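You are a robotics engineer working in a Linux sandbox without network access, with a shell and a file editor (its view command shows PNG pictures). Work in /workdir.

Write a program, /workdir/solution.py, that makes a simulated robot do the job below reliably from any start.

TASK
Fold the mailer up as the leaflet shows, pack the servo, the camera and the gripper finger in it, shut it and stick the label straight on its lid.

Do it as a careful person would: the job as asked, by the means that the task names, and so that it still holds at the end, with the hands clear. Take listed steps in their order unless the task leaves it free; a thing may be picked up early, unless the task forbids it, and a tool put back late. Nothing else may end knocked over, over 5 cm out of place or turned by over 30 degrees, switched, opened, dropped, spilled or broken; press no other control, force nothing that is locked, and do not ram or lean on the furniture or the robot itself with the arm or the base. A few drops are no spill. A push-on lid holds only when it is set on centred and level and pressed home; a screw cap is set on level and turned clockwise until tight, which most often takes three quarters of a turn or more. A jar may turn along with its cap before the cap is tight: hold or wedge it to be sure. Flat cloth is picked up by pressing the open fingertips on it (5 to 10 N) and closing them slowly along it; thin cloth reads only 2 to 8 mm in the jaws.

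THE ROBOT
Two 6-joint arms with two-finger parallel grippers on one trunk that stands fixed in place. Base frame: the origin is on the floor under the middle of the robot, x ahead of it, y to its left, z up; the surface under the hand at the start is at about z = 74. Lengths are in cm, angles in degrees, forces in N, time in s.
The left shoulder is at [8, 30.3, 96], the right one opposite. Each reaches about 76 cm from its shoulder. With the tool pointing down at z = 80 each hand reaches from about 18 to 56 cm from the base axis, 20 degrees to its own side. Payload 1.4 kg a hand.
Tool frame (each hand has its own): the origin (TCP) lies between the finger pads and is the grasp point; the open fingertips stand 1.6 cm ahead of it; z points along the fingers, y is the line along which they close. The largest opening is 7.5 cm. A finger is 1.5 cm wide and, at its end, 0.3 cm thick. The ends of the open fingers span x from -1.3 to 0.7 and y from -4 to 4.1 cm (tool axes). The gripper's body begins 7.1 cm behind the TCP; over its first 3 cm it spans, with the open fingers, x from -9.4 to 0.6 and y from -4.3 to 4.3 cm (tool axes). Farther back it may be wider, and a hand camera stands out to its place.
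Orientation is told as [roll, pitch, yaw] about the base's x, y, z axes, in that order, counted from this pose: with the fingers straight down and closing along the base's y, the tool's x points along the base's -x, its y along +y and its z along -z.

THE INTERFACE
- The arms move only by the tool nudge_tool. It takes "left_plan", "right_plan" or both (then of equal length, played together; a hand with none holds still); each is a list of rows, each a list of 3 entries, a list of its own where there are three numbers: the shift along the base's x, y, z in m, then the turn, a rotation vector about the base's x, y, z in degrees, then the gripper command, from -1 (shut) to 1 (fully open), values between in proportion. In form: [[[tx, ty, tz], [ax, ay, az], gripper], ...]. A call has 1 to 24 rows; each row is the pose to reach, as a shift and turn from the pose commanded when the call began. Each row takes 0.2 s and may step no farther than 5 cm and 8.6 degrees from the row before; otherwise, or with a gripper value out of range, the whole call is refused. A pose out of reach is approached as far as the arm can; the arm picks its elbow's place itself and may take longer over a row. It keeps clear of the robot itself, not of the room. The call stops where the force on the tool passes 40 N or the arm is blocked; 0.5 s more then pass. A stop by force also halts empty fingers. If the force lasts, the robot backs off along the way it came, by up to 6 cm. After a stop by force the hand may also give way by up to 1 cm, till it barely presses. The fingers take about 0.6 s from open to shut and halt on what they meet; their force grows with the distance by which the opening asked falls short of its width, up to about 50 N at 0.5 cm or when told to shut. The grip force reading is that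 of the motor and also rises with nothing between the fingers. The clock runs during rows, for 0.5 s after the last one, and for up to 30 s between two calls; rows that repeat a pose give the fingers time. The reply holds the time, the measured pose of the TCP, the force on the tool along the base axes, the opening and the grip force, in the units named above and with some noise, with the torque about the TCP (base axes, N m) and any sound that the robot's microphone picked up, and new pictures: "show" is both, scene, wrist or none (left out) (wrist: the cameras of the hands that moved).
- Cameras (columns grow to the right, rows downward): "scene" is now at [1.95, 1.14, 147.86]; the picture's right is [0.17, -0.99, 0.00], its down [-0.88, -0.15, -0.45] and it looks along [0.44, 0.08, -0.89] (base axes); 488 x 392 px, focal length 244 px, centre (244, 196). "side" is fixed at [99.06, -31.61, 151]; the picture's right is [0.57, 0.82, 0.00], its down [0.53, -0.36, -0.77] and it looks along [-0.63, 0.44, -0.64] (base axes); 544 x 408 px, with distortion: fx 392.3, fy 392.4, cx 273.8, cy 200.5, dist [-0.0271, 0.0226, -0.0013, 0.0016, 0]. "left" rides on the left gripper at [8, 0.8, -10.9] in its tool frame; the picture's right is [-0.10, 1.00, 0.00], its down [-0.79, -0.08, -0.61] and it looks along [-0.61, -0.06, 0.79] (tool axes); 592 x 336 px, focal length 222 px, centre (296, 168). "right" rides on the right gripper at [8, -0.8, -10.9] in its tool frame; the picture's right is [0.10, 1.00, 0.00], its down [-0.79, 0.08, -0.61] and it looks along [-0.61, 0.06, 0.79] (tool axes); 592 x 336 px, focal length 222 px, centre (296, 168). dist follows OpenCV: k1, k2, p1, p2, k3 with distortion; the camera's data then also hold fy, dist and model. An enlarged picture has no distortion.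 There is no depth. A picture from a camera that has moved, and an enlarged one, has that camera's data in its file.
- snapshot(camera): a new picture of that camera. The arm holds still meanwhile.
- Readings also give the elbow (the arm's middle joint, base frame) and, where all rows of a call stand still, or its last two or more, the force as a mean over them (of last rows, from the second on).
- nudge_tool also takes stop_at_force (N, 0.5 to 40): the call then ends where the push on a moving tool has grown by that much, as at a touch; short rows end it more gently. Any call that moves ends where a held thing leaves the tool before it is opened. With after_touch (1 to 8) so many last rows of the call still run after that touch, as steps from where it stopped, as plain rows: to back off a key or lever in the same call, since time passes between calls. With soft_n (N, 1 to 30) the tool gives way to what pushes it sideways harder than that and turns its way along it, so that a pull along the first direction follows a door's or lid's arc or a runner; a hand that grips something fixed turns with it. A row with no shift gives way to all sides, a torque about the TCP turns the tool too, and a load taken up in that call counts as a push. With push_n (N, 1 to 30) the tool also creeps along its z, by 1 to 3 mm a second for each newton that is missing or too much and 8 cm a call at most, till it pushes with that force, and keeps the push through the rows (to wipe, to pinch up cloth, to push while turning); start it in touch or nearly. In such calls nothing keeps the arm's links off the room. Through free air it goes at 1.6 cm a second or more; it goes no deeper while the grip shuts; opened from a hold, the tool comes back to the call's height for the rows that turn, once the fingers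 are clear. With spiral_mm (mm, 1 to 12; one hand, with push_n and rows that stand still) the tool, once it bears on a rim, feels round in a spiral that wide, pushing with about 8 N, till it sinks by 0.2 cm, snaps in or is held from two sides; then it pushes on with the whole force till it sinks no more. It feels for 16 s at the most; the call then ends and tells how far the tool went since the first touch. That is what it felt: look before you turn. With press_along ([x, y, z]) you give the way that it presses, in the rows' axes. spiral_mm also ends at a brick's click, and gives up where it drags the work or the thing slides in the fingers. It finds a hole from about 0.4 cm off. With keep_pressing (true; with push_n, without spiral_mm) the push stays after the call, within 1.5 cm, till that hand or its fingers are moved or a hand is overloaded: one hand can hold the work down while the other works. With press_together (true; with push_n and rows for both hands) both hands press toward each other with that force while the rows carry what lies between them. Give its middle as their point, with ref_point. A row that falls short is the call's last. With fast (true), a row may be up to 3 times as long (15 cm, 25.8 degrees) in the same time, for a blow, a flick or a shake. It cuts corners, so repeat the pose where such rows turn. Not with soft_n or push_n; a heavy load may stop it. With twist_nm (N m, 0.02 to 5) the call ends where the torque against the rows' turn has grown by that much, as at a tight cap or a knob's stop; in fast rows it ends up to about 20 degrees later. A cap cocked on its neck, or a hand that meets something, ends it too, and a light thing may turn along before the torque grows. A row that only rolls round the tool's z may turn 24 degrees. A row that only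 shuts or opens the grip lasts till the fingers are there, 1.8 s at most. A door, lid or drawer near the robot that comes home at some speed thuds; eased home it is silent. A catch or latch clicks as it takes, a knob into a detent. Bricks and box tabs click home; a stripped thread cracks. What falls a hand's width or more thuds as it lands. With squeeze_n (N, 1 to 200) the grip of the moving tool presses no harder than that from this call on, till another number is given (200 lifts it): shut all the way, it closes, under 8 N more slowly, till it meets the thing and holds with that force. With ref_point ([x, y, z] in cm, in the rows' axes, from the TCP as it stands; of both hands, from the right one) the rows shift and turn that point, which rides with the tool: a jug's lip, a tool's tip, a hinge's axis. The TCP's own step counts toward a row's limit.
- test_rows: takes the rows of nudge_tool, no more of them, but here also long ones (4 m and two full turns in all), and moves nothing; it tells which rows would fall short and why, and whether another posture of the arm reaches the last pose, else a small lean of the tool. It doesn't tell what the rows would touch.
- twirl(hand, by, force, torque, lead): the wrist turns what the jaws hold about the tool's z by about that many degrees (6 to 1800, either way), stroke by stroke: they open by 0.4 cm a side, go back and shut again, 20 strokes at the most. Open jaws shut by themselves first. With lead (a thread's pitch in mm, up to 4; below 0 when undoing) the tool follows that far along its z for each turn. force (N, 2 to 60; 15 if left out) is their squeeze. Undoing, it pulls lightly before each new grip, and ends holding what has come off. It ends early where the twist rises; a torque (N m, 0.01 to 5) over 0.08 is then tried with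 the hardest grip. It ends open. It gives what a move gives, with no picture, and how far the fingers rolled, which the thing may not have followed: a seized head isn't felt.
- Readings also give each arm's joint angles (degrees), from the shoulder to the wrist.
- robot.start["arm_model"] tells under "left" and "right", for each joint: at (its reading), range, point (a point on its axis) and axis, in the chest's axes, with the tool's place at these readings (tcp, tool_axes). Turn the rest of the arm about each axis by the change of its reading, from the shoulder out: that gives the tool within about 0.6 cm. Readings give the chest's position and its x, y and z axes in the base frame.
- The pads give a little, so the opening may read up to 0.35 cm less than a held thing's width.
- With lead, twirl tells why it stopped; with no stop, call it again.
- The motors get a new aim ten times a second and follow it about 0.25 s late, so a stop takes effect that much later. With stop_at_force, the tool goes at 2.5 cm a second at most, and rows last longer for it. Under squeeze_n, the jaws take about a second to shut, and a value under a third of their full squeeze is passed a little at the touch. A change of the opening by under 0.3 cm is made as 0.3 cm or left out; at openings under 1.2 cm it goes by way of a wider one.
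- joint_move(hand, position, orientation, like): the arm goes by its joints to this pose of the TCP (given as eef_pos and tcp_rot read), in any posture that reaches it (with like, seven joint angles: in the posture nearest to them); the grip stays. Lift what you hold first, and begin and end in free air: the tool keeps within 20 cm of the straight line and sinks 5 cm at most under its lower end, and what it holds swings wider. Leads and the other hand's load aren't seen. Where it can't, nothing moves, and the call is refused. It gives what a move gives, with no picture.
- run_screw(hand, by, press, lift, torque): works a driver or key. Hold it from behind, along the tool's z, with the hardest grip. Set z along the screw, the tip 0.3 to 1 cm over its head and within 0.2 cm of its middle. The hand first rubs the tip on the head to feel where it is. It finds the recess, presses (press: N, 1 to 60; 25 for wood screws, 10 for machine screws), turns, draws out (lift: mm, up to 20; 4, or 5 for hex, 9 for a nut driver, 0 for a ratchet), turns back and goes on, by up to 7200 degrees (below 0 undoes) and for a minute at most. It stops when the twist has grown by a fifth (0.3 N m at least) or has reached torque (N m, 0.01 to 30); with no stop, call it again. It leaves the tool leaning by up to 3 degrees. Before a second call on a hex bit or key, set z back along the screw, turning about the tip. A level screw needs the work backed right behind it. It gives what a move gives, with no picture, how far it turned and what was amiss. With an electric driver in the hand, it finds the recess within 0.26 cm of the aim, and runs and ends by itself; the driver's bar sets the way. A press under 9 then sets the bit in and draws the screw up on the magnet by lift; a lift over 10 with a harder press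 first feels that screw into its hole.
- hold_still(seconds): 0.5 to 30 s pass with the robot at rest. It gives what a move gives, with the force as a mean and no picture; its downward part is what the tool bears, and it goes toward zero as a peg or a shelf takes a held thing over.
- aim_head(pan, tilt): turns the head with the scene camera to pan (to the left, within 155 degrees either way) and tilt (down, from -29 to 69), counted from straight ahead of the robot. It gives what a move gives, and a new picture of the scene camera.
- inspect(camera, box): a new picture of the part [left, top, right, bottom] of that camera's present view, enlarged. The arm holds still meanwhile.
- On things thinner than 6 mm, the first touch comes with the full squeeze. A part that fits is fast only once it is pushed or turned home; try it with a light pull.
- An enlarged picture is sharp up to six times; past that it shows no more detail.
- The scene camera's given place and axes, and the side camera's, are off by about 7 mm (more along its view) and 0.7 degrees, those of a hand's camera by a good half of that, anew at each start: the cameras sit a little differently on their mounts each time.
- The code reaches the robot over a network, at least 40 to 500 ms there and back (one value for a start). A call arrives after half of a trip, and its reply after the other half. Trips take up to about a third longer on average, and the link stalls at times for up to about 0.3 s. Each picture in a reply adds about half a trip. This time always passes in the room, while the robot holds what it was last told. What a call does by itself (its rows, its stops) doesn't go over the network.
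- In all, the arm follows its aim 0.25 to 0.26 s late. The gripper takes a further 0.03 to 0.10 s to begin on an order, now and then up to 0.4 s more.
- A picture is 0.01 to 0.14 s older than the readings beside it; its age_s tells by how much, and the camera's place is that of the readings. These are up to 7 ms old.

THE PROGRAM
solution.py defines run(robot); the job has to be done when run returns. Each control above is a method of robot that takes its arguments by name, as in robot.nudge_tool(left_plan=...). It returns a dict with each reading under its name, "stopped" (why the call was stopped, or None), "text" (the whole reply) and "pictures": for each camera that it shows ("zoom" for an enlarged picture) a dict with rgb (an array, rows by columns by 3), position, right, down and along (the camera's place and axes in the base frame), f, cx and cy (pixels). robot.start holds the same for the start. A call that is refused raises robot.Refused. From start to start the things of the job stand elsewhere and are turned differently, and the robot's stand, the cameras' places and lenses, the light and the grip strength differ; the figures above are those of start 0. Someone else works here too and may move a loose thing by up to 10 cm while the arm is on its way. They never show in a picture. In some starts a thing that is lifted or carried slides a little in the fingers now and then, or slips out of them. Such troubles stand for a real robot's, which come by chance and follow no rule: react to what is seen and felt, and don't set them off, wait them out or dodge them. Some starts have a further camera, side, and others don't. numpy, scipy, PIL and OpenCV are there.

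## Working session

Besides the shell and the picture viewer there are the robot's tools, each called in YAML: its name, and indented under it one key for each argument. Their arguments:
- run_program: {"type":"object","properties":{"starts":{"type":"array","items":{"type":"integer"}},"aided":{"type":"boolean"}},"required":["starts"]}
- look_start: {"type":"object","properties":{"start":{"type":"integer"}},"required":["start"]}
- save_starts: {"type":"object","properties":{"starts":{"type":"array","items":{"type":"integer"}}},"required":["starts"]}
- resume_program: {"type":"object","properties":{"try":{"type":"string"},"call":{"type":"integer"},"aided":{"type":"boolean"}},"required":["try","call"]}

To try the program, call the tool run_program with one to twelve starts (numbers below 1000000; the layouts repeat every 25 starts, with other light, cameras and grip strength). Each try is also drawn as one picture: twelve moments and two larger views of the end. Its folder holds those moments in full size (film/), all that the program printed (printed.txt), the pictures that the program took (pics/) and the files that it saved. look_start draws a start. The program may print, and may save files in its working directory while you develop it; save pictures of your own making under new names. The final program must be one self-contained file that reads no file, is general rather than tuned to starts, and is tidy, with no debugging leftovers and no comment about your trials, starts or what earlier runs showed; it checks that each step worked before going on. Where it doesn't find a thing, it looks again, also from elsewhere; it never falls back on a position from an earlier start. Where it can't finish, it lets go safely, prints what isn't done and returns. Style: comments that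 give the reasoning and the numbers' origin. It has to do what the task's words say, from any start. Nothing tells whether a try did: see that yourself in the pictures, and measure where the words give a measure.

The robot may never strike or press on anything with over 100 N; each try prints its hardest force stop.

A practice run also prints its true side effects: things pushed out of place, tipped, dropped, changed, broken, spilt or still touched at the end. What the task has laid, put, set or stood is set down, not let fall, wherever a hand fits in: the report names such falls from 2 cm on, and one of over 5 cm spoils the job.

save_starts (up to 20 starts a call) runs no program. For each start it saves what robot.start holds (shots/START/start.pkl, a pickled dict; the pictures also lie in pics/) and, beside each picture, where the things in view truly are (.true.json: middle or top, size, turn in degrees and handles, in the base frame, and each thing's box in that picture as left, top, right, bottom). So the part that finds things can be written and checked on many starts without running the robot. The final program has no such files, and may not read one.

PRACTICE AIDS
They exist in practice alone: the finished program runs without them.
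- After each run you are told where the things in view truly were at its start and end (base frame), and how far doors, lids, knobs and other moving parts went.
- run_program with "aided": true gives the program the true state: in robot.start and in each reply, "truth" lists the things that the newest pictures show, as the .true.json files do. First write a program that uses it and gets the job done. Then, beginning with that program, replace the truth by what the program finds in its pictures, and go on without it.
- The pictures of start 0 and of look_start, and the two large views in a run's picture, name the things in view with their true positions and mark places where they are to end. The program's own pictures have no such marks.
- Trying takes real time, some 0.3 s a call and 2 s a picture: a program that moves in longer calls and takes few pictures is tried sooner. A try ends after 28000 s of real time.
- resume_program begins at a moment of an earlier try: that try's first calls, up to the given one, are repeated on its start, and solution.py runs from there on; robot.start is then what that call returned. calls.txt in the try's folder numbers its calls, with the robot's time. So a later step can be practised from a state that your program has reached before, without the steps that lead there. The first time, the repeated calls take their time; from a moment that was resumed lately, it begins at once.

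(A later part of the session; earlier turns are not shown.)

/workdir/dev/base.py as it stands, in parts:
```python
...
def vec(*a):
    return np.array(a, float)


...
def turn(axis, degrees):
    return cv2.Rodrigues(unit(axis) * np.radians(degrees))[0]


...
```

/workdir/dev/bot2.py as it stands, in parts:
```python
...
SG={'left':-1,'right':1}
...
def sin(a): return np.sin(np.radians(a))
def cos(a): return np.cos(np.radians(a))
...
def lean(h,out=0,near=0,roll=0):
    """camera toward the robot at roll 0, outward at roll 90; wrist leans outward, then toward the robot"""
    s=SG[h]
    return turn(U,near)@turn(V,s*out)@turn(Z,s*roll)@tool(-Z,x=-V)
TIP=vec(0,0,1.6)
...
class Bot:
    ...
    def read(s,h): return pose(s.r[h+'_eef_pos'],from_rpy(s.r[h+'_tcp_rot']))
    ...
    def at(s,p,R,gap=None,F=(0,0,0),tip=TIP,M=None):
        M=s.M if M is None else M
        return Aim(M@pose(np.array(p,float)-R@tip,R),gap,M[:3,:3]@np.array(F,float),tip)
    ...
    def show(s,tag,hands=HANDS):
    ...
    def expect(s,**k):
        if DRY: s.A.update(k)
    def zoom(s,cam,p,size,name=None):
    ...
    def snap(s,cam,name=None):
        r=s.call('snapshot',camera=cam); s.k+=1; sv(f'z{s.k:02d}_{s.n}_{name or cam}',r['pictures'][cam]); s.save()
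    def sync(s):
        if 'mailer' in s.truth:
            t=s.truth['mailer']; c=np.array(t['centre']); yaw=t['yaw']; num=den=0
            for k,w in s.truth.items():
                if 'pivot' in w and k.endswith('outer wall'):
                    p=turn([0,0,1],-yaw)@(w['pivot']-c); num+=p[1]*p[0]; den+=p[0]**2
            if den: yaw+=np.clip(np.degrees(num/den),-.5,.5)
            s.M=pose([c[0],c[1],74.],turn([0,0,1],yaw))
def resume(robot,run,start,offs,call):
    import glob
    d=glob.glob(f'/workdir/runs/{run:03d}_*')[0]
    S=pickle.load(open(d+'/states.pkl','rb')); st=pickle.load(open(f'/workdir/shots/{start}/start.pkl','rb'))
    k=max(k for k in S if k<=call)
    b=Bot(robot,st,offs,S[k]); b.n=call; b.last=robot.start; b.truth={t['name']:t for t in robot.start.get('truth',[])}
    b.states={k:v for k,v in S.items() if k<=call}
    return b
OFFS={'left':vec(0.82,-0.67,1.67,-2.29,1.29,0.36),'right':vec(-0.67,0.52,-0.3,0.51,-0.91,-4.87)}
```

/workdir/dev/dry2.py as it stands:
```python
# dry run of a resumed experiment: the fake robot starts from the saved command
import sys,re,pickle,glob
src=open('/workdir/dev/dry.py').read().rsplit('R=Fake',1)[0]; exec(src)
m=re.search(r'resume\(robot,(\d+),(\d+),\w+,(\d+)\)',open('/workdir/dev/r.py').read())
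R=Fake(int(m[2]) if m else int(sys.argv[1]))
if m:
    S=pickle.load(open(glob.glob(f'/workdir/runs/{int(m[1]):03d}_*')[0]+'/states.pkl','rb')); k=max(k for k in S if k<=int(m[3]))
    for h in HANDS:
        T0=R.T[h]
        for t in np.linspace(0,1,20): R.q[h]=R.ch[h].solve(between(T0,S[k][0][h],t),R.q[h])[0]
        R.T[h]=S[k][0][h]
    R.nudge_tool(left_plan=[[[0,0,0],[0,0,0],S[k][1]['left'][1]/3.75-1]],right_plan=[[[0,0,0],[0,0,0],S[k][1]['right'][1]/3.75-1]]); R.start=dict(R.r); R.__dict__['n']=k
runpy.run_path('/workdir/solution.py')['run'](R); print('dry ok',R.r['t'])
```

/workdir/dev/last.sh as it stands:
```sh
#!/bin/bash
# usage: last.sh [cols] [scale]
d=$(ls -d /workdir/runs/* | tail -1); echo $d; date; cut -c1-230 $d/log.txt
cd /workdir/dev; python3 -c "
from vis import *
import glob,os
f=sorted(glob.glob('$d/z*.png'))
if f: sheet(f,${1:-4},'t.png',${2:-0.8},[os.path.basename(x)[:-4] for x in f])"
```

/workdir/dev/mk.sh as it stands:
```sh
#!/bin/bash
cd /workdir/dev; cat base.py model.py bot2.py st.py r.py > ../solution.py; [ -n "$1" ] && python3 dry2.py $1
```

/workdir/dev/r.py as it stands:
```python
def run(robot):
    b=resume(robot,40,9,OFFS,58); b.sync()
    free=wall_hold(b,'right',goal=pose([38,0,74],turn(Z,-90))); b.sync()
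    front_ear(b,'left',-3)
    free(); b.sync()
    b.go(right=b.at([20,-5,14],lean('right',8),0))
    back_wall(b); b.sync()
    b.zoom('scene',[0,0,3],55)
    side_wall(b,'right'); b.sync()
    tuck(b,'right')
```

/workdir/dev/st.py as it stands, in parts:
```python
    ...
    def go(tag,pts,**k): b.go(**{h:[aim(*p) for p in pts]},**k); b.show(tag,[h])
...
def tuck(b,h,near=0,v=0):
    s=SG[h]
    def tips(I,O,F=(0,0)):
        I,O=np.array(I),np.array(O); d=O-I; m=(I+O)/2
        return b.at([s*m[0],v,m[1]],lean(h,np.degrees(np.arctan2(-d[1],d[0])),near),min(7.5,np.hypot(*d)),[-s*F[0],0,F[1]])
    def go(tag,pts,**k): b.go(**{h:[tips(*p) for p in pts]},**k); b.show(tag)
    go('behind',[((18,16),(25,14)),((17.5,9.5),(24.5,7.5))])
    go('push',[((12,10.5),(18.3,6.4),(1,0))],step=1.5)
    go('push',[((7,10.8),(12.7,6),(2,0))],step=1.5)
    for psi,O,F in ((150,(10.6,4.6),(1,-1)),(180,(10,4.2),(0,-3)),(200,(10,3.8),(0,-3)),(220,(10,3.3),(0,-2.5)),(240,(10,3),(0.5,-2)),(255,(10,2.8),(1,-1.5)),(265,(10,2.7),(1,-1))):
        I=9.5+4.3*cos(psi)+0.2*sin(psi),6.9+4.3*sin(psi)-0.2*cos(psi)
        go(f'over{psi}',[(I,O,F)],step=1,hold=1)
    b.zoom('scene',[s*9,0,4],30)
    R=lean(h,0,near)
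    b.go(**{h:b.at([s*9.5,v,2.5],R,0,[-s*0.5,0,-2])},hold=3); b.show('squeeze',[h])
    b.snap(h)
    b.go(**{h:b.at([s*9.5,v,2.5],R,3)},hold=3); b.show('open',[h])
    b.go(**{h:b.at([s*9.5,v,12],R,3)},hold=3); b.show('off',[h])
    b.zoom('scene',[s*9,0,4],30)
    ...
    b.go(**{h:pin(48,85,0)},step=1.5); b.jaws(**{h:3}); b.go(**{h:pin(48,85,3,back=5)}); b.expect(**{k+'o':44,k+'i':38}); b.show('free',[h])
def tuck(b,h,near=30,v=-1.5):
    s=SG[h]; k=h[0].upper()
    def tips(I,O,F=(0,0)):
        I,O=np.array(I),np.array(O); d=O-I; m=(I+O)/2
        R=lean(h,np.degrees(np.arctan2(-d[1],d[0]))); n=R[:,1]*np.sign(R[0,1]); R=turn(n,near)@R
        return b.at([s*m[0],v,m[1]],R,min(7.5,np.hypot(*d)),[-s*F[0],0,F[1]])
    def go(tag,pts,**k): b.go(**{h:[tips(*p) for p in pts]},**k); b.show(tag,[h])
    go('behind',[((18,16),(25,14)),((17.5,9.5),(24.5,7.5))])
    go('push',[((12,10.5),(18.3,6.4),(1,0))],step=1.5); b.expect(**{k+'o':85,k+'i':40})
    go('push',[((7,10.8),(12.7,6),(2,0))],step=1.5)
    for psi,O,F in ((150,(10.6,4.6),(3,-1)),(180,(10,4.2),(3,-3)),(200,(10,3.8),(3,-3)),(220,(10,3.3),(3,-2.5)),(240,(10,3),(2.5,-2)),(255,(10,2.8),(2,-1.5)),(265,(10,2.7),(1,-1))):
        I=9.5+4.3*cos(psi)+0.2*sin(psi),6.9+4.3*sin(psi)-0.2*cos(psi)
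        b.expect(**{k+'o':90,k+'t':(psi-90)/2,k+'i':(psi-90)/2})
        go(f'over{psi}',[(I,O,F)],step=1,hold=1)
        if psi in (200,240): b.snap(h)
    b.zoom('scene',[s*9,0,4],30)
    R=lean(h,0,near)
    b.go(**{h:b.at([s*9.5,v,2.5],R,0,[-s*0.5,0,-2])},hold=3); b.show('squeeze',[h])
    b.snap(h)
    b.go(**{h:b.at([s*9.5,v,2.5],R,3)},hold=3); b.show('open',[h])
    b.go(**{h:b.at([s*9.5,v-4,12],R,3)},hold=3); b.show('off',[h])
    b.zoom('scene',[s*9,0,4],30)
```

```bash
cd /workdir/dev && ./last.sh 3 0.8 | sed 's/ L[tio]=[0-9.]*//g'
```

```text
/workdir/runs/041_start9
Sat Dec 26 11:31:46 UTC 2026
59 astride  r[ 5.9 -7.2  5.2] e[-0.1 -0.  -0.2] F[ 2. -0.  1.] g4.51 F=76.8 Lfe=-2.2 Rfe=96.1 Rbe=88.4 Rt=0.9 Ri=42.8 M=[39.9, -0.3, 74.2],-88.0,0
62 hold  r[ 6.1 -7.3  5. ] e[ 0.1 -0.1 -0.3] F[-1.  0.  8.] g0.22 F=78.5 Lfe=-2.2 Rfe=96.1 Rbe=88.4 Rt=0.9 Ri=42.8 M=[38.2, -0.2, 74.2],-90.0,0
63 behind  l[-13.5  -9.6   2.8] e[-0.2 -0.5 -0.3] F[-1. -1.  1.] g0.00 F=78.5 Lfe=-2.2 Rfe=96.1 Rbe=88.4 Rt=0.9 Ri=42.8 M=[38.1, -0.2, 74.2],-90.0,0
64 ear45  l[-12.6  -5.3   3.8] e[ 0.4 -0.6 -0.1] F[-0. -4.  1.] g0.00 F=78.4 Lfe=37 Lbe=88.3 Rfe=96.1 Rt=0.9 Ri=42.8 M=[38.4, -0.6, 74.2],-92.0,0
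65 ear90  l[-9.8 -3.8  4.3] e[ 0.5 -0.9 -0. ] F[-1. -2.  0.] g0.00 F=78.4 Lfe=93.1 Lbe=88.3 Rfe=96.1 Rt=0.9 Ri=42.8 M=[38.4, -0.7, 74.2],-93.0,0
66 ear130  l[-7.7 -4.   4.2] e[-0.1 -0.7 -0.1] F[-2. -0.  1.] g0.00 F=78.3 Lfe=129.7 Lbe=88.3 Rfe=96.1 Rt=0.9 Ri=42.8 M=[38.4, -0.7, 74.2],-92.0,0
67 ear168  l[-5.9 -5.6  3.8] e[-0.2 -0.4 -0.1] F[-1.  1.  0.] g0.00 F=78.3 Lfe=172 Lbe=88.3 Rfe=96.1 Rt=0.9 Ri=42.8 M=[38.4, -0.6, 74.2],-92.0,0
68 back  l[-10.5  -3.1   4.2] e[-0.1 -0.2 -0.1] F[ 0. -1. -1.] g0.00 F=78.3 Lfe=90.5 Lbe=88.3 Rfe=96.1 Rt=0.9 Ri=42.8 M=[38.3, -0.6, 74.2],-92.0,0
69 off  l[-15.3  -3.7  12.1] e[0.1 0.  0.1] F[ 0.  1. -1.] g0.00 F=78.3 Lfe=90.5 Rfe=96.1 Rbe=88.3 Rt=0.9 Ri=42.8 M=[38.3, -0.6, 74.2],-92.0,0
72 free  r[ 8.3 -8.3 10.6] e[ 0.  -0.1 -0.2] F[-1.  0. -0.] g2.52 F=77 Lfe=90.5 Lbe=88.3 Rfe=96.1 Rt=0.9 Ri=42.7 M=[38.3, -0.5, 74.1],-91.0,0
74 astride  r[9.5 9.4 4.2] e[ 0.  -0.1 -0.1] F[ 2. -3.  0.] g3.50 Lfe=90.5 Rfe=96.1 Rbe=88.3 Rt=0.9 Ri=42.7 M=[38.3, -0.5, 74.1],-91.0,0
75 pinch  r[9.5 9.4 4.2] e[ 0.  -0.1 -0.1] F[ 0. -2.  1.] g0.21 Lfe=90.3 Rfe=96 Rbe=90.2 Rt=0.9 Ri=42.7 M=[38.3, -0.2, 74.1],-91.0,0
76 mid  l[-15.7  -3.9  12.2] e[-0.   0.1  0.1] F[-0.  1.  0.] g0.00 r[9.3 5.7 5.6] e[-0.1 -0.2  0.1] F[-0.  2.  2.] g0.21 B=41.1 Lfe=90.3 Rfe=96 Rbe=89 Rt=0.9 Ri=42.7 M=[38.3, -0.2, 74.1],-92.0,0
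77 astride  l[-9.7  5.9  5.5] e[-0.2  0.   0. ] F[-1. -4.  0.] g3.50 B=41.1 Lfe=90.3 Lbe=88.1 Rfe=96 Rbe=89 Rt=0.9 M=[38.3, -0.2, 74.1],-92.0,0
78 pinch  l[-9.7  5.9  5.5] e[-0.2  0.1  0. ] F[-0. -1.  1.] g0.21 B=41.1 Lfe=90.3 Lbe=90.2 Rfe=96 Rbe=89 M=[38.3, -0.2, 74.1],-92.0,0
81 up  l[-9.8  1.5  2.9] e[-0.3 -0.4 -0.4] F[0. 1. 4.] g0.21 r[20. -3. 14.] e[ 0. -0. -0.] F[-1.  1.  0.] g3.51 F=76.7 B=90.5 Lfe=90.3 Lbe=90.1 Ri=42.7 M=[38.3, -0.3, 74.1],-91.0,0
82 hold  l[-9.9  1.3  2.7] e[-0.5 -0.5 -0.6] F[-1.  0. 11.] g0.21 r[20. -3. 14.] e[ 0. -0. -0.] F[ 0.  1. -1.] g3.51 F=76.7 B=91.2 Lfe=90.3 Lbe=90.3 Ri=42.7 M=[38.3, -0.3, 74.1],-91.0,0
83 pic 1 None F=76.7 B=91.2 Lfe=90.3 Lbe=90.3 Ri=42.7 M=[38.3, -0.3, 74.1],-91.0,0
84 astride  r[19.  -1.8  2.5] e[ 0.1 -0.3 -0.3] F[ 0. -1.  1.] g5.00 B=91.3 Lfe=90.2 Lbe=91.2 Rt=-0.5 Ri=38.6 M=[38.4, 0.1, 74.1],-91.0,0
85 pinch  r[18.7 -1.8  3.1] e[-0.1 -0.3 -0.1] F[ 0. -1. -1.] g0.21 B=91.3 Lfe=90.2 Lbe=90.8 Rfe=95.9 Ro=3.8 Rt=3.7 Ri=53.8 M=[38.4, -0.1, 74.1],-91.0,0
86 up20  r[17.6 -1.7  6. ] e[-0.3 -0.2  0.1] F[ 0.  0. -3.] g0.21 B=91.4 Lfe=89.7 Lbe=90.9 Rfe=95.9 Ro=23.6 Rt=2.8 Ri=42.6 M=[38.4, -0.1, 74.2],-91.0,0
87 up45  r[15.1 -1.6  8.8] e[-0.4 -0.1  0.1] F[ 1. -0. -2.] g0.21 B=91.4 Lfe=89.5 Lbe=90.8 Rfe=95.9 Ro=48.2 Rt=0.6 Ri=31.8 M=[38.4, -0.1, 74.2],-90.0,0
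88 up62  r[12.7 -1.5 10. ] e[-0.4  0.  -0.1] F[ 3. -3. -1.] g0.21 Lfe=88.6 Lbe=90.3 Rfe=95.9 Ro=65.3 Ri=27.1 M=[38.6, -0.2, 74.2],-90.0,0
89 up76  r[10.7 -1.6 10.5] e[-0.4 -0.1 -0.2] F[ 4. -2. -0.] g0.21 Lfe=89 Lbe=90.5 Rfe=95.9 Rbe=89.1 Ro=78.3 Rt=-1.3 Ri=22.8 Rw=-0.8 M=[38.5, -0.2, 74.2],-90.0,0
90 pic 2 None Lfe=89.1 Lbe=90.5 Rfe=95.9 Rbe=89.1 Ro=78.3 Rt=-1.3 Ri=22.8 Rw=-0.8 M=[38.5, -0.2, 74.2],-90.0,0
93 free  r[15.5 -1.5 14.6] e[-0.   0.   0.1] F[ 0. -0. -1.] g3.01 B=91.4 Lfe=89.3 Lbe=90.6 Ri=39.2 Rw=-0.8 M=[38.5, -0.2, 74.1],-90.0,0
94 behind  r[21.1 -1.4  8.5] e[ 0.1  0.1 -0. ] F[ 1. -0.  2.] g7.33 B=91.5 Lfe=89.3 Lbe=90.7 Ro=19.3 Rt=3.6 Ri=62.3 M=[38.5, -0.2, 74.1],-90.0,0
95 push  r[14.7 -1.6  8.5] e[-0.5 -0.1  0.1] F[ 2. -0.  1.] g7.33 Lfe=89.3 Lbe=90.7 Rfe=95.9 Rbe=88.7 Ro=27.6 Rt=0.8 Ri=44 Rw=-0.8 M=[38.5, -0.2, 74.1],-90.0,0
96 push  r[ 9.4 -0.9  9.9] e[-0.5  0.6  1.5] F[ 6. -3.  9.] g7.32 Lfe=88.8 Lbe=90.3 Rfe=95.8 Rbe=88.9 Ro=72.8 Rt=-1.6 Ri=44.5 Rw=-0.8 M=[38.7, 0.0, 74.1],-89.0,0
97 over150  r[ 7.1 -0.  10.3] e[-1.1  1.5  3.4] F[ 9. -5. 14.] g6.72 Lfe=88 Lbe=89.9 Rfe=95.8 Rbe=106 Ro=90.8 Rt=2.4 Ri=24.3 Rw=-3.6 M=[39.1, 0.5, 74.1],-87.0,0
98 over180  r[6.1 0.4 9.8] e[-1.5  1.9  4.1] F[ 11. -10.  21.] g6.63 Lfe=87.6 Lbe=89.6 Rfe=95.8 Rbe=112.8 Ro=91 Rt=10.5 Ri=29.4 Rw=-3.7 M=[39.4, 0.8, 74.1],-86.0,0
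99 over200  r[5.6 0.3 8.8] e[-2.1  1.8  4.1] F[ 12. -14.  27.] g6.63 Lfe=87.6 Lbe=89.6 Rfe=95.8 Rbe=114.1 Ro=91 Rt=14.2 Ri=36 Rw=-3.5 M=[39.5, 0.9, 74.1],-86.0,0
101 over220  r[5.4 0.4 8.4] e[-2.6  1.9  4.6] F[ 10. -14.  28.] g6.63 Lfe=87.5 Lbe=89.5 Rfe=95.8 Rbe=114.1 Ro=91 Rt=15.3 Ri=42.7 Rw=-3.4 M=[39.5, 0.9, 74.1],-86.0,0
102 over240  r[5.4 0.4 7.9] e[-3.2  1.9  4.8] F[  5. -12.  28.] g6.62 Lfe=87.5 Lbe=89.5 Rfe=95.8 Rbe=113.2 Ro=91 Rt=15.6 Ri=51.2 Rw=-3.2 M=[39.5, 0.9, 74.1],-86.0,0
104 over255  r[5.4 0.5 7.6] e[-3.7  2.   4.8] F[  3. -12.  26.] g6.62 Lfe=87.4 Lbe=89.5 Rfe=95.8 Rbe=109.1 Ro=90.9 Rt=15.7 Ri=56.5 Rw=-3 M=[39.5, 0.9, 74.1],-86.0,0
105 over265  r[5.5 0.5 7.6] e[-4.   2.   4.9] F[  1. -12.  25.] g6.62 F=76.6 Lfe=87.4 Lbe=89.4 Rfe=95.8 Rbe=94.3 Ro=90.5 Rt=15.7 Ri=60.1 M=[39.5, 0.9, 74.1],-86.0,0
106 pic 5 None F=76.6 Lfe=87.4 Lbe=89.4 Rfe=95.8 Rbe=93.3 Ro=90.4 Rt=15.7 Ri=60.1 M=[39.5, 0.9, 74.1],-86.0,0
107 squeeze  r[5.6 0.5 7.8] e[-3.9  2.   5.3] F[  1. -12.  25.] g6.62 Lfe=87.4 Lbe=89.4 Rfe=95.8 Rbe=89.6 Ro=89.8 Rt=13.2 Ri=59.9 Rw=-2.5 M=[39.5, 0.9, 74.1],-86.0,0
109 open  r[5.6 0.7 8. ] e[-3.9  2.2  5.5] F[ -1. -11.  26.] g6.62 Lfe=87.4 Lbe=89.4 Rfe=95.8 Rbe=89.6 Ro=89.6 Rt=13.2 Ri=59.7 Rw=-2.4 M=[39.5, 0.9, 74.1],-86.0,0
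   # 110 ['stopped in row 4 (right hand): the held thing left the tool; the commanded pose is now the measured one']
111 off  r[ 9.7 -5.5 12. ] e[ 0.2 -0.   0. ] F[ 0.  1. -0.] g3.02 B=90.9 Lfe=91.7 Lbe=92.6 Rfe=95.8 Rt=4.8 Ri=46.3 M=[39.1, 0.6, 74.3],-90.0,1
112 pic 7 None B=90.9 Lfe=91.7 Lbe=92.6 Rfe=95.8 Rt=4.8 Ri=46.3 M=[39.1, 0.6, 74.3],-90.0,1
```

View /workdir/dev/t.png

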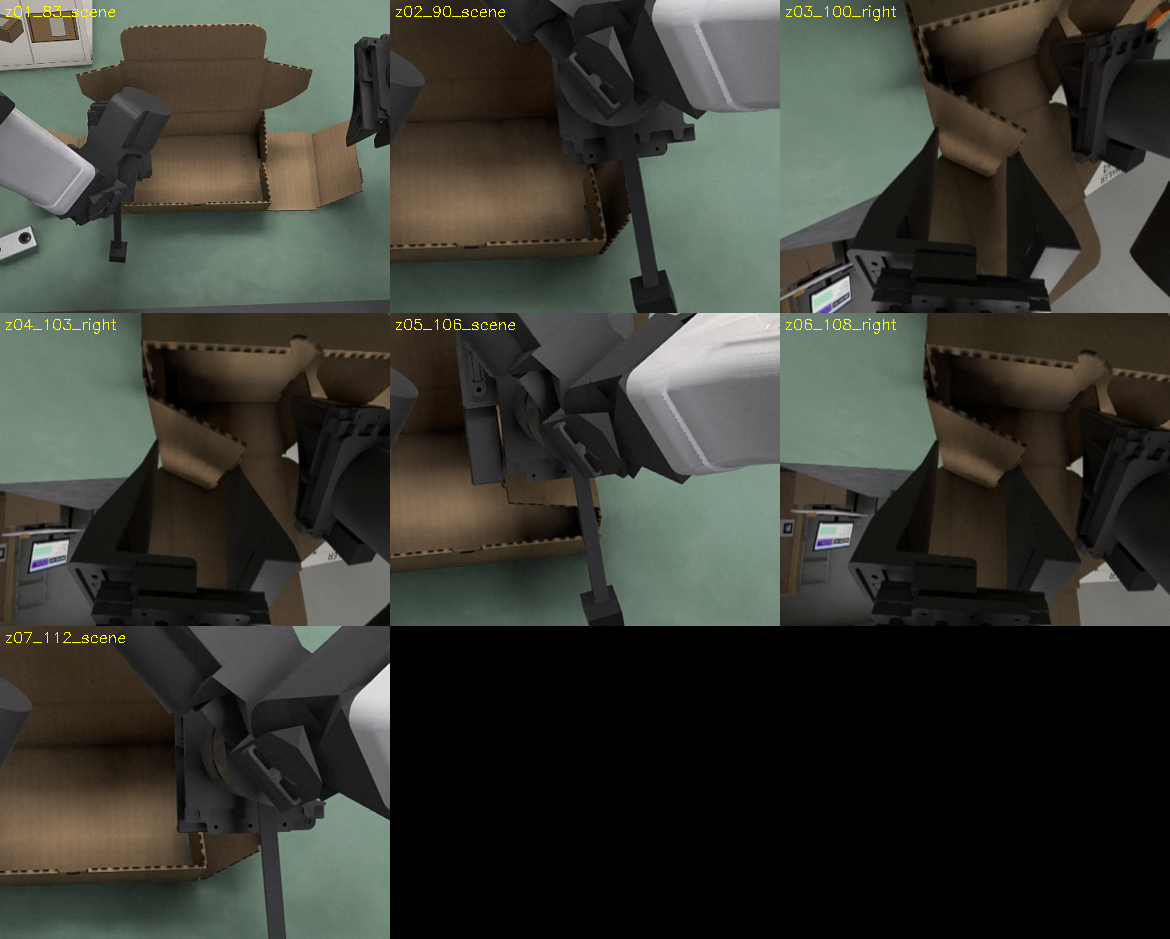

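```bash
cd /workdir/dev && python3 - <<'E'
s=open('st.py').read()
s=s.replace("go('behind',[((18,16),(25,14)),((17.5,9.5),(24.5,7.5))])","go('behind',[((19.5,16),(22,15.5)),((19.5,9),(22,8.5))])\n    go('push',[((15.5,9.8),(20.5,8),(0.5,0))],step=1.5)")
open('st.py','w').write(s)
open('r.py','w').write('''def run(robot):
    b=resume(robot,41,9,OFFS,93); b.sync()
    tuck(b,'right')
''')
E
./mk.sh 9|tail -1
```

```text
dry ok 18.299999999999997
```

resume_program:
  try: "041_start9"
  call: 93
  aided: true

```text
start 9: the program ran to its end; ended at 200 s after 19 calls; force stops 0; side effects: spares box left front ear is still touched; spares box left back ear is still touched; picture: runs/042_start9/film.png
truly, at the start (base frame, cm): mailer middle [41.5, -2.2, 74.1], turned -100.0 degrees; servo middle [28.5, 40.4, 74.9], turned 28.0 degrees; mailer inside top [41.9, -2.3, 74.3], turned -100.0 degrees; camera middle [27.8, 25.1, 74.9], turned 112.0 degrees; gripper finger middle [45.3, 44.8, 74.9], turned 16.0 degrees; label middle [33.0, -38.2, 81.5], turned -105.0 degrees; mailer left front ear middle [34.4, 11.6, 74.1], turned to -0.0 degrees (shut 90.0, open 0.0); label feeder middle [37.1, -39.3, 77.7], turned -105.0 degrees; mailer left inner wall middle [45.2, 18.1, 74.1], turned to 0.0 degrees (shut 90.0, open 0.0); mailer left wall top middle [44.5, 14.5, 74.1], turned to 0.0 degrees (shut 90.0, open 0.0); mailer left outer wall middle [43.9, 10.8, 74.1], turned to 0.0 degrees (shut 90.0, open 0.0); mailer front wall middle [32.1, -0.5, 74.1], turned to 0.0 degrees (shut 90.0, open 0.0); mailer left back ear middle [53.0, 8.2, 74.1], turned to 0.0 degrees (shut 90.0, open 0.0); mailer right inner wall middle [37.8, -22.5, 74.1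], turned to 0.0 degrees (shut 90.0, open 0.0); mailer right wall top middle [38.5, -18.9, 74.1], turned to 0.0 degrees (shut 90.0, open 0.0); mailer back wall middle [50.9, -3.9, 74.1], turned to -0.0 degrees (shut 90.0, open 0.0)
truly, at the end (base frame, cm): mailer middle [38.3, 0.0, 74.1], turned -92.0 degrees; servo middle [28.5, 40.4, 74.9], turned 28.0 degrees; mailer inside top [38.7, 0.0, 74.3], turned -92.0 degrees; camera middle [27.8, 25.1, 74.9], turned 112.0 degrees; gripper finger middle [45.3, 44.8, 74.9], turned 16.0 degrees; label middle [33.0, -38.2, 81.5], turned -105.0 degrees; mailer left back ear middle [41.9, 9.3, 77.4], turned to 91.9 degrees (shut 90.0, open 0.0); mailer left outer wall middle [38.7, 13.3, 74.2], turned to 0.5 degrees (shut 90.0, open 0.0); mailer left front ear middle [34.4, 9.6, 77.9], turned to 91.0 degrees (shut 90.0, open 0.0); mailer right inner wall middle [38.0, -11.3, 81.8], turned to 72.4 degrees (shut 90.0, open 0.0); mailer left wall top middle [38.8, 17.0, 74.2], turned to 0.7 degrees (shut 90.0, open 0.0); mailer right front ear middle [33.9, -9.4, 77.9], turned to 88.4 degrees (shut 90.0, open 0.0); mailer back wall middle [44.4, -0.1, 77.6], turned to 91.3 degrees (shut 90.0, open 0.0); mailer right wall top middle [37.9, -14.1, 79.8], turned to 26.3 degrees (shut 90.0, open 0.0); mailer left inner wall middle [38.9, 19.8, 76.5], turned to 42.0 degrees (shut 90.0, open 0.0); mailer left lid wing middle [44.6, 11.1, 87.0], turned to 0.3 degrees (shut 90.0, open 0.0)
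truly, parts that move: mailer left front ear turns from 90 (shut) to 0 (open) degrees: -0 at the start, -2.2 to 172 on the way, 91 at the end; mailer left inner wall turns from 90 (shut) to 0 (open) degrees: 0 at the start, 0 to 42.1 on the way, 42 at the end; mailer left wall top turns from 90 (shut) to 0 (open) degrees: 0 at the start, 0 to 0.7 on the way, 0.7 at the end; mailer left outer wall turns from 90 (shut) to 0 (open) degrees: 0 at the start, 0 to 0.6 on the way, 0.5 at the end; mailer front wall turns from 90 (shut) to 0 (open) degrees: 0 at the start, 0 to 80.5 on the way, 80.5 at the end; mailer left back ear turns from 90 (shut) to 0 (open) degrees: 0 at the start, 0 to 91.9 on the way, 91.9 at the end; mailer right inner wall turns from 90 (shut) to 0 (open) degrees: 0 at the start, 0 to 124.2 on the way, 72.4 at the end; mailer right wall top turns from 90 (shut) to 0 (open) degrees: 0 at the start, -1.3 to 54.7 on the way, 26.3 at the end
```

```bash
cd /workdir/dev && ./last.sh 3 0.8 | sed 's/ L[a-z]*=[0-9.]*//g'
```

```text
/workdir/runs/042_start9
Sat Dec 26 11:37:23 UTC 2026
94 behind  r[20.7 -1.4  8.6] e[-0.1  0.1 -0.2] F[1. 1. 1.] g2.51 B=91.5 Ro=36.2 Ri=39.2 M=[38.5, -0.2, 74.1],-90.0,0
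95 push  r[17.8 -1.5  8.8] e[-0.2  0.  -0.1] F[1. 0. 1.] g5.31 B=91.5 Ro=43.9 Rt=2.2 Ri=50.5 M=[38.5, -0.2, 74.1],-90.0,0
96 push  r[14.8 -1.4  8.5] e[-0.4  0.1  0. ] F[-1.  0.  1.] g7.50 Rfe=95.9 Rbe=88.7 Ro=61.4 Rt=4 Ri=58.6 Rw=-0.8 M=[38.5, -0.2, 74.1],-90.0,0
97 push  r[ 9.4 -1.5  8.8] e[-0.5  0.   0.4] F[ 1. -0.  2.] g7.50 Rfe=95.9 Rbe=89.2 Ro=79.6 Rt=4.9 Ri=60.8 Rw=-1.3 M=[38.5, -0.2, 74.1],-90.0,0
98 over150  r[ 7.8 -1.5  7.4] e[-0.4  0.   0.5] F[2. 0. 2.] g6.61 Rfe=95.9 Rbe=89.6 Ro=89.6 Rt=4.1 Ri=64.4 Rw=-2.8 M=[38.5, -0.2, 74.1],-90.0,0
99 over180  r[ 7.5 -1.4  5.9] e[-0.1  0.1  0.3] F[ 2. -1.  1.] g5.62 Rfe=95.8 Rbe=90.5 Ro=90.4 Rt=9.2 Ri=88.8 Rw=-2.8 M=[38.4, -0.1, 74.1],-91.0,0
100 over200  r[ 7.5 -1.4  4.8] e[-0.2  0.1  0.1] F[ 4. -1.  1.] g4.97 F=76.6 Rfe=95.7 Rbe=90.5 Ro=90.4 Rt=10.4 Ri=108.3 M=[38.4, -0.1, 74.1],-91.0,0
102 over220  r[ 7.7 -1.4  4.2] e[-0.3  0.1  0.4] F[ 5. -2.  5.] g4.01 F=76.8 Rfe=90.3 Rbe=90 Ro=90.3 Rt=9 Ri=123.8 M=[38.4, -0.1, 74.1],-91.0,0
103 over240  r[ 8.1 -1.4  3.9] e[-0.5  0.1  0.7] F[ 4. -3.  9.] g3.07 F=77.4 Rfe=89.5 Rbe=89.6 Ro=89.7 Rt=27.3 Ri=118.5 M=[38.4, -0.1, 74.1],-91.0,0
105 over255  r[ 8.6 -1.3  3.7] e[-0.5  0.2  0.9] F[ 4. -5. 12.] g2.17 F=78.1 Rfe=89.6 Rbe=89.6 Ro=90 Rt=37.5 Ri=120.7 M=[38.4, -0.1, 74.1],-91.0,0
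106 over265  r[ 9.  -1.2  3.7] e[-0.4  0.3  1. ] F[ 4. -4.  9.] g1.38 B=91.3 Rfe=89.9 Rbe=90.6 Ro=90.4 Rt=47.8 Ri=123.5 M=[38.5, 0.0, 74.1],-90.0,0
107 pic 3 None B=91.3 Rfe=89.9 Rbe=90.6 Ro=90.4 Rt=47.8 Ri=123.6 M=[38.5, 0.0, 74.1],-90.0,0
108 squeeze  r[ 9.3 -1.1  3.5] e[-0.2  0.4  1. ] F[-0. -0.  4.] g0.82 B=91.3 Rfe=90 Rbe=90 Ro=90.5 Rt=54.5 Ri=124.2 M=[38.5, 0.0, 74.1],-90.0,0
110 open  r[ 8.7 -0.9  3.6] e[-0.8  0.6  1.1] F[-0. -1.  1.] g3.02 F=80.5 Rfe=89.5 Rbe=89.6 Ro=89.5 Rt=38.8 Ri=114.7 M=[38.5, -0.1, 74.1],-90.0,0
111 off  r[ 9.4 -5.6 12.1] e[-0.1 -0.1  0.1] F[ 1.  0. -1.] g3.02 B=91.3 Rfe=88.4 Rt=26.3 Ri=72.4 M=[38.3, 0.0, 74.1],-92.0,0
112 pic 5 None B=91.3 Rfe=88.4 Rt=26.3 Ri=72.4 M=[38.3, 0.0, 74.1],-92.0,0
```

```bash
cd /workdir/dev && ./last.sh 2 1.1 >/dev/null
```

```text
(no output)
```

View /workdir/dev/t.png

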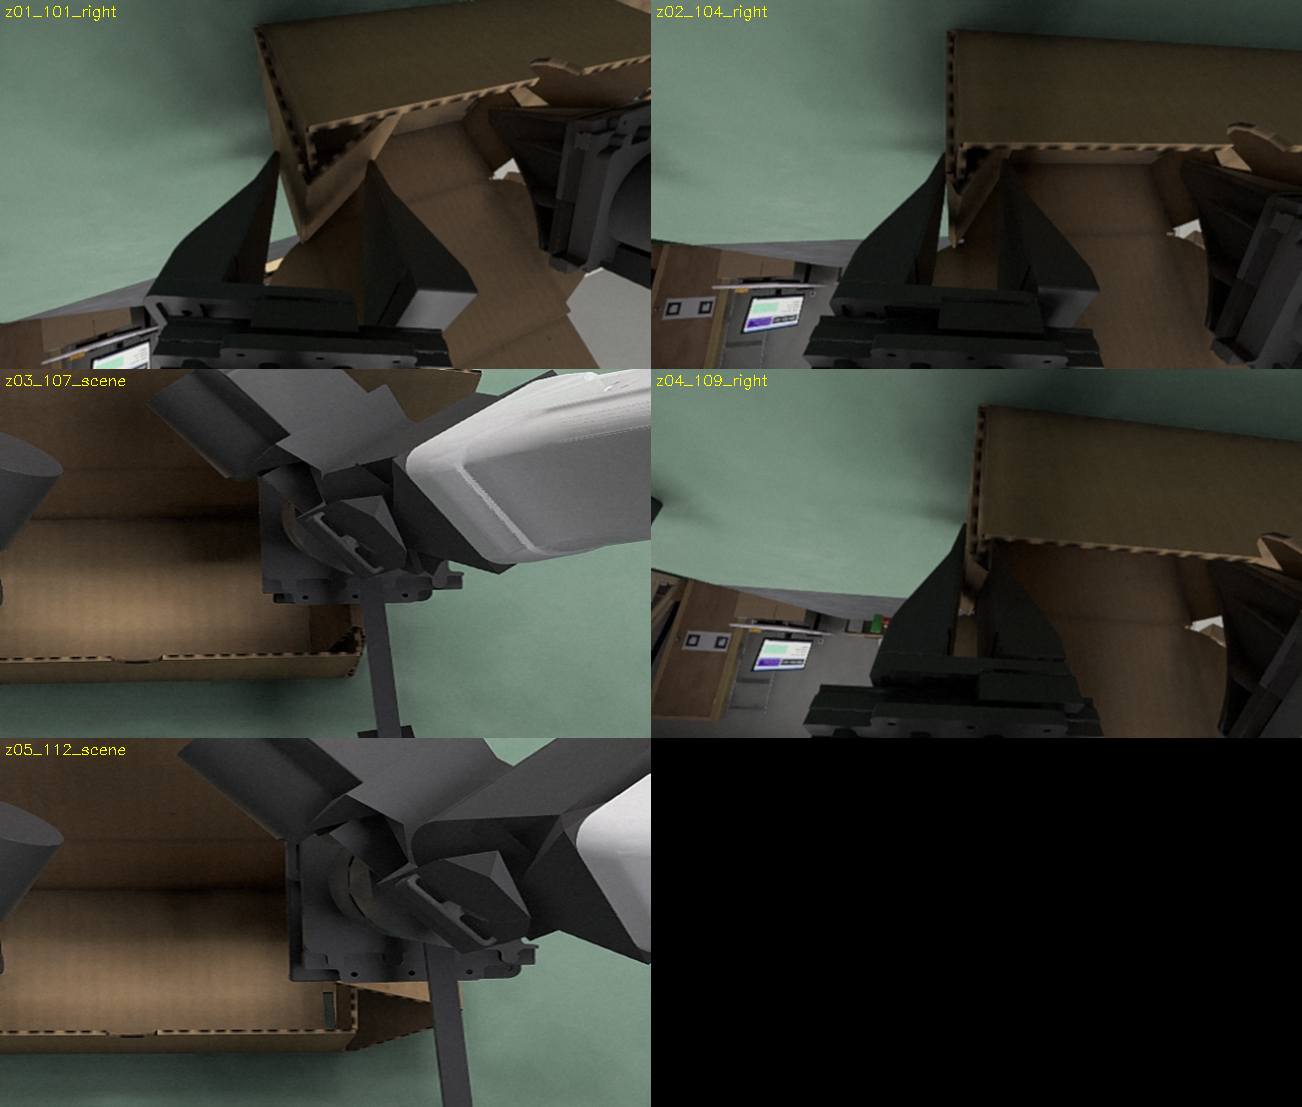

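```bash
cd /workdir/dev && cat > r.py <<'E'
def run(robot):
    b=resume(robot,42,9,OFFS,106); b.sync(); h='right'; s=1
    def P(z,gap,F,near=44,v=2): return b.at([s*9.5,v,z],lean(h,0,near),gap,[-s*1.5,0,-F])
    b.go(right=P(3.2,1.4,2),step=1); b.show('tilt',[h]); b.snap(h)
    for z,F in ((2,4),(1.3,8),(1.2,14),(1.2,22)):
        b.go(right=P(z,1.4,F),step=0.5,hold=1); b.show('press',[h])
    b.snap(h)
    b.go(right=P(1.2,1.0,22),hold=2); b.show('close',[h])
    b.go(right=P(1.2,0,22),hold=2); b.show('shut',[h]); b.snap(h)
    b.go(right=P(1.5,2.5,0),hold=2,dF=5); b.show('open',[h])
    b.go(right=P(12,2.5,0,30,-4),hold=2); b.show('off',[h])
    b.zoom('scene',[s*9,0,4],30)
E
./mk.sh;  CLEAR=1 python3 dry2.py 9 | cut -c1-250 | tail -5
```

```text
close r ['fa-Rfe 0.5', 'fa-Rbe 0.4', 'fa-Ro 0.8', 'fa-Rt 0.3', 'fa-Ri 0.0', 'fb-Rfe 0.5', 'fb-Rbe 0.6', 'fb-Ro 0.2', 'fb-Rt 0.2', 'fb-Ri 0.7', 'body-Rfe 0.1', 'body-Ro 0.3', 'body-Rt 0.1', 'body-Ri 0.3'] [ 39.  29. 134. -20. 116.  30.]
shut r ['fa-Rfe 0.0', 'fa-Rbe 0.1', 'fa-Ro 0.3', 'fa-Rt 0.1', 'fa-Ri 0.1', 'fb-Rfe 0.0', 'fb-Rbe 0.1', 'fb-Ro 0.2', 'fb-Rt 0.1', 'fb-Ri 0.2', 'body-Rfe 0.1', 'body-Ro 0.3', 'body-Rt 0.1', 'body-Ri 0.3'] [ 39.  29. 134. -20. 116.  30.]
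open r ['fa-Ri 0.5', 'body-Rfe 0.4', 'body-Ro 0.5', 'body-Rt 0.1', 'body-Ri 0.2'] [ 39.  29. 134. -19. 116.  30.]
off r [] [ 41.   7. 123.  26. 109.  37.]
dry ok 13.4
```

resume_program:
  try: "042_start9"
  call: 106
  aided: true

```text
start 9: the program ran to its end; ended at 213 s after 14 calls; force stops 0; side effects: spares box left front ear is still touched; spares box left back ear is still touched; picture: runs/043_start9/film.png
truly, at the start (base frame, cm): mailer middle [41.5, -2.2, 74.1], turned -100.0 degrees; servo middle [28.5, 40.4, 74.9], turned 28.0 degrees; mailer inside top [41.9, -2.3, 74.3], turned -100.0 degrees; camera middle [27.8, 25.1, 74.9], turned 112.0 degrees; gripper finger middle [45.3, 44.8, 74.9], turned 16.0 degrees; label middle [33.0, -38.2, 81.5], turned -105.0 degrees; mailer left front ear middle [34.4, 11.6, 74.1], turned to -0.0 degrees (shut 90.0, open 0.0); label feeder middle [37.1, -39.3, 77.7], turned -105.0 degrees; mailer left inner wall middle [45.2, 18.1, 74.1], turned to 0.0 degrees (shut 90.0, open 0.0); mailer left wall top middle [44.5, 14.5, 74.1], turned to 0.0 degrees (shut 90.0, open 0.0); mailer left outer wall middle [43.9, 10.8, 74.1], turned to 0.0 degrees (shut 90.0, open 0.0); mailer front wall middle [32.1, -0.5, 74.1], turned to 0.0 degrees (shut 90.0, open 0.0); mailer left back ear middle [53.0, 8.2, 74.1], turned to 0.0 degrees (shut 90.0, open 0.0); mailer right inner wall middle [37.8, -22.5, 74.1], turned to 0.0 degrees (shut 90.0, open 0.0); mailer right wall top middle [38.5, -18.9, 74.1], turned to 0.0 degrees (shut 90.0, open 0.0); mailer back wall middle [50.9, -3.9, 74.1], turned to -0.0 degrees (shut 90.0, open 0.0)
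truly, at the end (base frame, cm): mailer middle [38.6, 0.4, 74.2], turned -91.0 degrees; servo middle [28.5, 40.4, 74.9], turned 28.0 degrees; mailer inside top [39.0, 0.3, 74.3], turned -91.0 degrees; camera middle [27.8, 25.1, 74.9], turned 112.0 degrees; gripper finger middle [45.3, 44.8, 74.9], turned 16.0 degrees; label middle [33.0, -38.2, 81.5], turned -105.0 degrees; mailer left back ear middle [42.1, 9.7, 77.4], turned to 92.5 degrees (shut 90.0, open 0.0); mailer left outer wall middle [38.9, 13.6, 74.2], turned to 0.8 degrees (shut 90.0, open 0.0); mailer left front ear middle [34.6, 9.9, 77.9], turned to 91.6 degrees (shut 90.0, open 0.0); mailer right inner wall middle [38.3, -10.6, 81.3], turned to 72.7 degrees (shut 90.0, open 0.0); mailer left wall top middle [39.0, 17.3, 74.2], turned to 0.6 degrees (shut 90.0, open 0.0); mailer right front ear middle [34.2, -9.1, 78.0], turned to 87.7 degrees (shut 90.0, open 0.0); mailer right wall top middle [38.2, -13.7, 79.9], turned to 35.9 degrees (shut 90.0, open 0.0); mailer back wall middle [44.7, 0.2, 77.6], turned to 91.0 degrees (shut 90.0, open 0.0); mailer left inner wall middle [39.1, 20.1, 76.5], turned to 41.8 degrees (shut 90.0, open 0.0); mailer left lid wing middle [44.8, 11.5, 87.0], turned to 0.3 degrees (shut 90.0, open 0.0)
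truly, parts that move: mailer left front ear turns from 90 (shut) to 0 (open) degrees: -0 at the start, -0 to 91.6 on the way, 91.6 at the end; mailer left inner wall turns from 90 (shut) to 0 (open) degrees: 0 at the start, 0 to 42 on the way, 41.8 at the end; mailer left wall top turns from 90 (shut) to 0 (open) degrees: 0 at the start, 0 to 0.7 on the way, 0.6 at the end; mailer left outer wall turns from 90 (shut) to 0 (open) degrees: 0 at the start, 0 to 0.8 on the way, 0.8 at the end; mailer front wall turns from 90 (shut) to 0 (open) degrees: 0 at the start, 0 to 82.4 on the way, 82.4 at the end; mailer left back ear turns from 90 (shut) to 0 (open) degrees: 0 at the start, 0 to 92.5 on the way, 92.5 at the end; mailer right inner wall turns from 90 (shut) to 0 (open) degrees: 0 at the start, 0 to 123.8 on the way, 72.7 at the end; mailer right wall top turns from 90 (shut) to 0 (open) degrees: 0 at the start, 0 to 66 on the way, 35.9 at the end
```

```bash
cd /workdir/dev && ./last.sh 2 1 | sed 's/ L[a-z]*=[0-9.]*//g'
```

```text
/workdir/runs/043_start9
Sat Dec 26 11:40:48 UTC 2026
107 tilt  r[9.2 0.8 3.6] e[-0.3 -1.2  0.4] F[ 2. -8. 13.] g1.55 Rfe=89.9 Rbe=89.9 Ro=90.3 Rt=45.9 Ri=123 M=[39.3, 0.1, 74.1],-86.0,0
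   # 109 ['stopped in row 4 (right hand): the held thing left the tool; the commanded pose is now the measured one']
110 press  r[9.1 1.6 2. ] e[-0.4 -0.4 -0. ] F[ 0. -3.  7.] g1.29 Rfe=90 Rbe=90 Ro=90.4 Rt=53.6 Ri=121.9 M=[39.5, 0.2, 74.2],-86.0,0
111 press  r[9.1 1.5 1.7] e[-0.4 -0.5  0.4] F[ 2. -5. 20.] g1.28 Rfe=90 Rbe=90 Ro=90.4 Rt=54.5 Ri=121.4 M=[39.5, 0.3, 74.2],-86.0,0
112 press  r[9.1 1.4 1.6] e[-0.4 -0.6  0.4] F[ 2. -4. 26.] g1.24 Rfe=89.9 Rbe=89.9 Ro=90.3 Rt=56.4 Ri=120 M=[39.5, 0.3, 74.2],-86.0,0
113 press  r[9.6 0.  0.1] e[ 0.1 -2.  -1.1] F[ 1. -4. 30.] g1.27 Rfe=89.6 Rbe=89.6 Ro=90 Rt=64.8 Ri=112.5 M=[39.5, 0.3, 74.2],-86.0,0
115 close  r[9.7 0.  0.1] e[ 0.2 -2.  -1.1] F[ 1. -4. 30.] g0.98 Rfe=90 Rbe=89.7 Ro=90.1 Rt=65.9 Ri=113.9 M=[39.5, 0.3, 74.2],-86.0,0
116 shut  r[ 9.7 -0.   0.1] e[ 0.2 -2.  -1.1] F[ 4. -4. 30.] g0.86 Rfe=89.8 Rbe=89.8 Ro=90.3 Rt=66 Ri=114 M=[39.5, 0.3, 74.1],-86.0,0
118 open  r[8.8 1.2 1.3] e[-0.7 -0.8 -0.2] F[-2. -0. -0.] g2.48 F=82.4 Rfe=89.5 Rbe=89.5 Ro=89.4 Rt=58.1 Ri=108.2 M=[39.7, 0.2, 74.2],-85.0,0
119 off  r[ 8.6 -4.1 12.2] e[-0.9 -0.1  0.2] F[ 0. -0. -1.] g2.46 B=91 Rfe=87.7 Rt=35.9 Ri=72.7 M=[38.6, 0.4, 74.2],-91.0,0
120 pic 4 None B=91 Rfe=87.7 Rt=35.9 Ri=72.7 M=[38.6, 0.4, 74.2],-91.0,0
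```

View /workdir/dev/t.png

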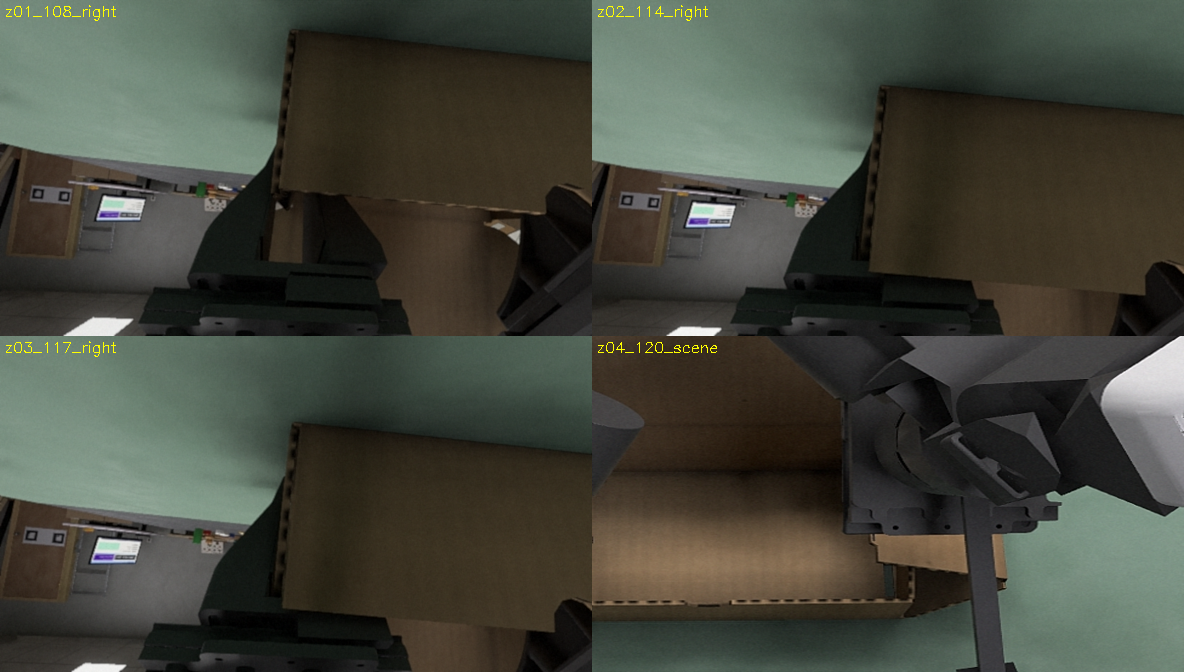

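```bash
cd /workdir/dev && python3 - <<'E'
s=open('st.py').read()
a=s.index("def tuck(b,h,near=30,v=-1.5)")
s=s[:a]+'''PALM=vec(0.6,0,-7.1)
def tuck(b,h,near=45,v=2.8):
    s=SG[h]; k=h[0].upper()
    def tips(I,O,F=(0,0),v=v,near=near):
        I,O=np.array(I),np.array(O); d=O-I; m=(I+O)/2
        R=lean(h,np.degrees(np.arctan2(-d[1],d[0]))); n=R[:,1]*np.sign(R[0,1]); R=turn(n,near)@R
        return b.at([s*m[0],v,m[1]],R,min(7.5,np.hypot(*d)),[-s*F[0],0,F[1]])
    def go(tag,pts,**k): b.go(**{h:[tips(*p) for p in pts]},**k); b.show(tag,[h])
    go('behind',[((19.5,16),(22,15.5),(0,0),1,35),((19.5,9),(22,8.5))])
    go('push',[((15.5,9.8),(20.5,8),(0.5,0)),((12,10.5),(18.3,6.4),(1,0))],step=1.5); b.expect(**{k+'o':85,k+'i':40})
    go('push',[((7,10.8),(12.7,6),(2,0))],step=1.5)
    for psi,O,F in ((150,(10.6,4.6),(3,-1)),(180,(10,4.2),(3,-3)),(200,(10,3.8),(3,-3)),(220,(10,3.3),(3,-3)),(240,(10,3),(2.5,-4)),(255,(10,2.8),(2,-4))):
        I=9.5+4.3*cos(psi)+0.2*sin(psi),6.9+4.3*sin(psi)-0.2*cos(psi)
        b.expect(**{k+'o':90,k+'t':(psi-90)/2,k+'i':(psi-90)/2})
        go(f'over{psi}',[(I,O,F)],step=1,hold=1)
    R=lean(h,0,near); v0=v+(R@(PALM-TIP))[1]
    def P(z,gap,F): return b.at([s*9.5,v0,z],R,gap,[-s*1,0,-F],PALM)
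    b.go(**{h:P(7.3,1.6,8)},step=0.5,hold=1); b.show('palm',[h])
    b.go(**{h:P(7.3,1.0,12)},hold=2); b.show('close',[h])
    for F in (18,24,28,32):
        b.go(**{h:P(7.1,1.0,F)},hold=1); b.show(f'press{F}',[h])
    b.snap(h)
    b.go(**{h:P(7.1,0,32)},hold=2); b.show('shut',[h])
    b.go(**{h:P(7.5,2.5,0)},hold=2,dF=5); b.show('open',[h])
    b.go(**{h:b.at([s*9.5,-2,12],lean(h,0,30),2.5)}); b.show('off',[h])
    b.zoom('scene',[s*9,0,4],30)
'''
open('st.py','w').write(s)
open('r.py','w').write('''def run(robot):
    b=resume(robot,41,9,OFFS,93); b.sync()
    tuck(b,'right')
''')
E
./mk.sh;  CLEAR=1 python3 dry2.py 9 | cut -c1-250 | grep -E "lid|Rw|table|beam|HANDS|dry|rror|UNRE"
```

```text
dry ok 24.300000000000008
```

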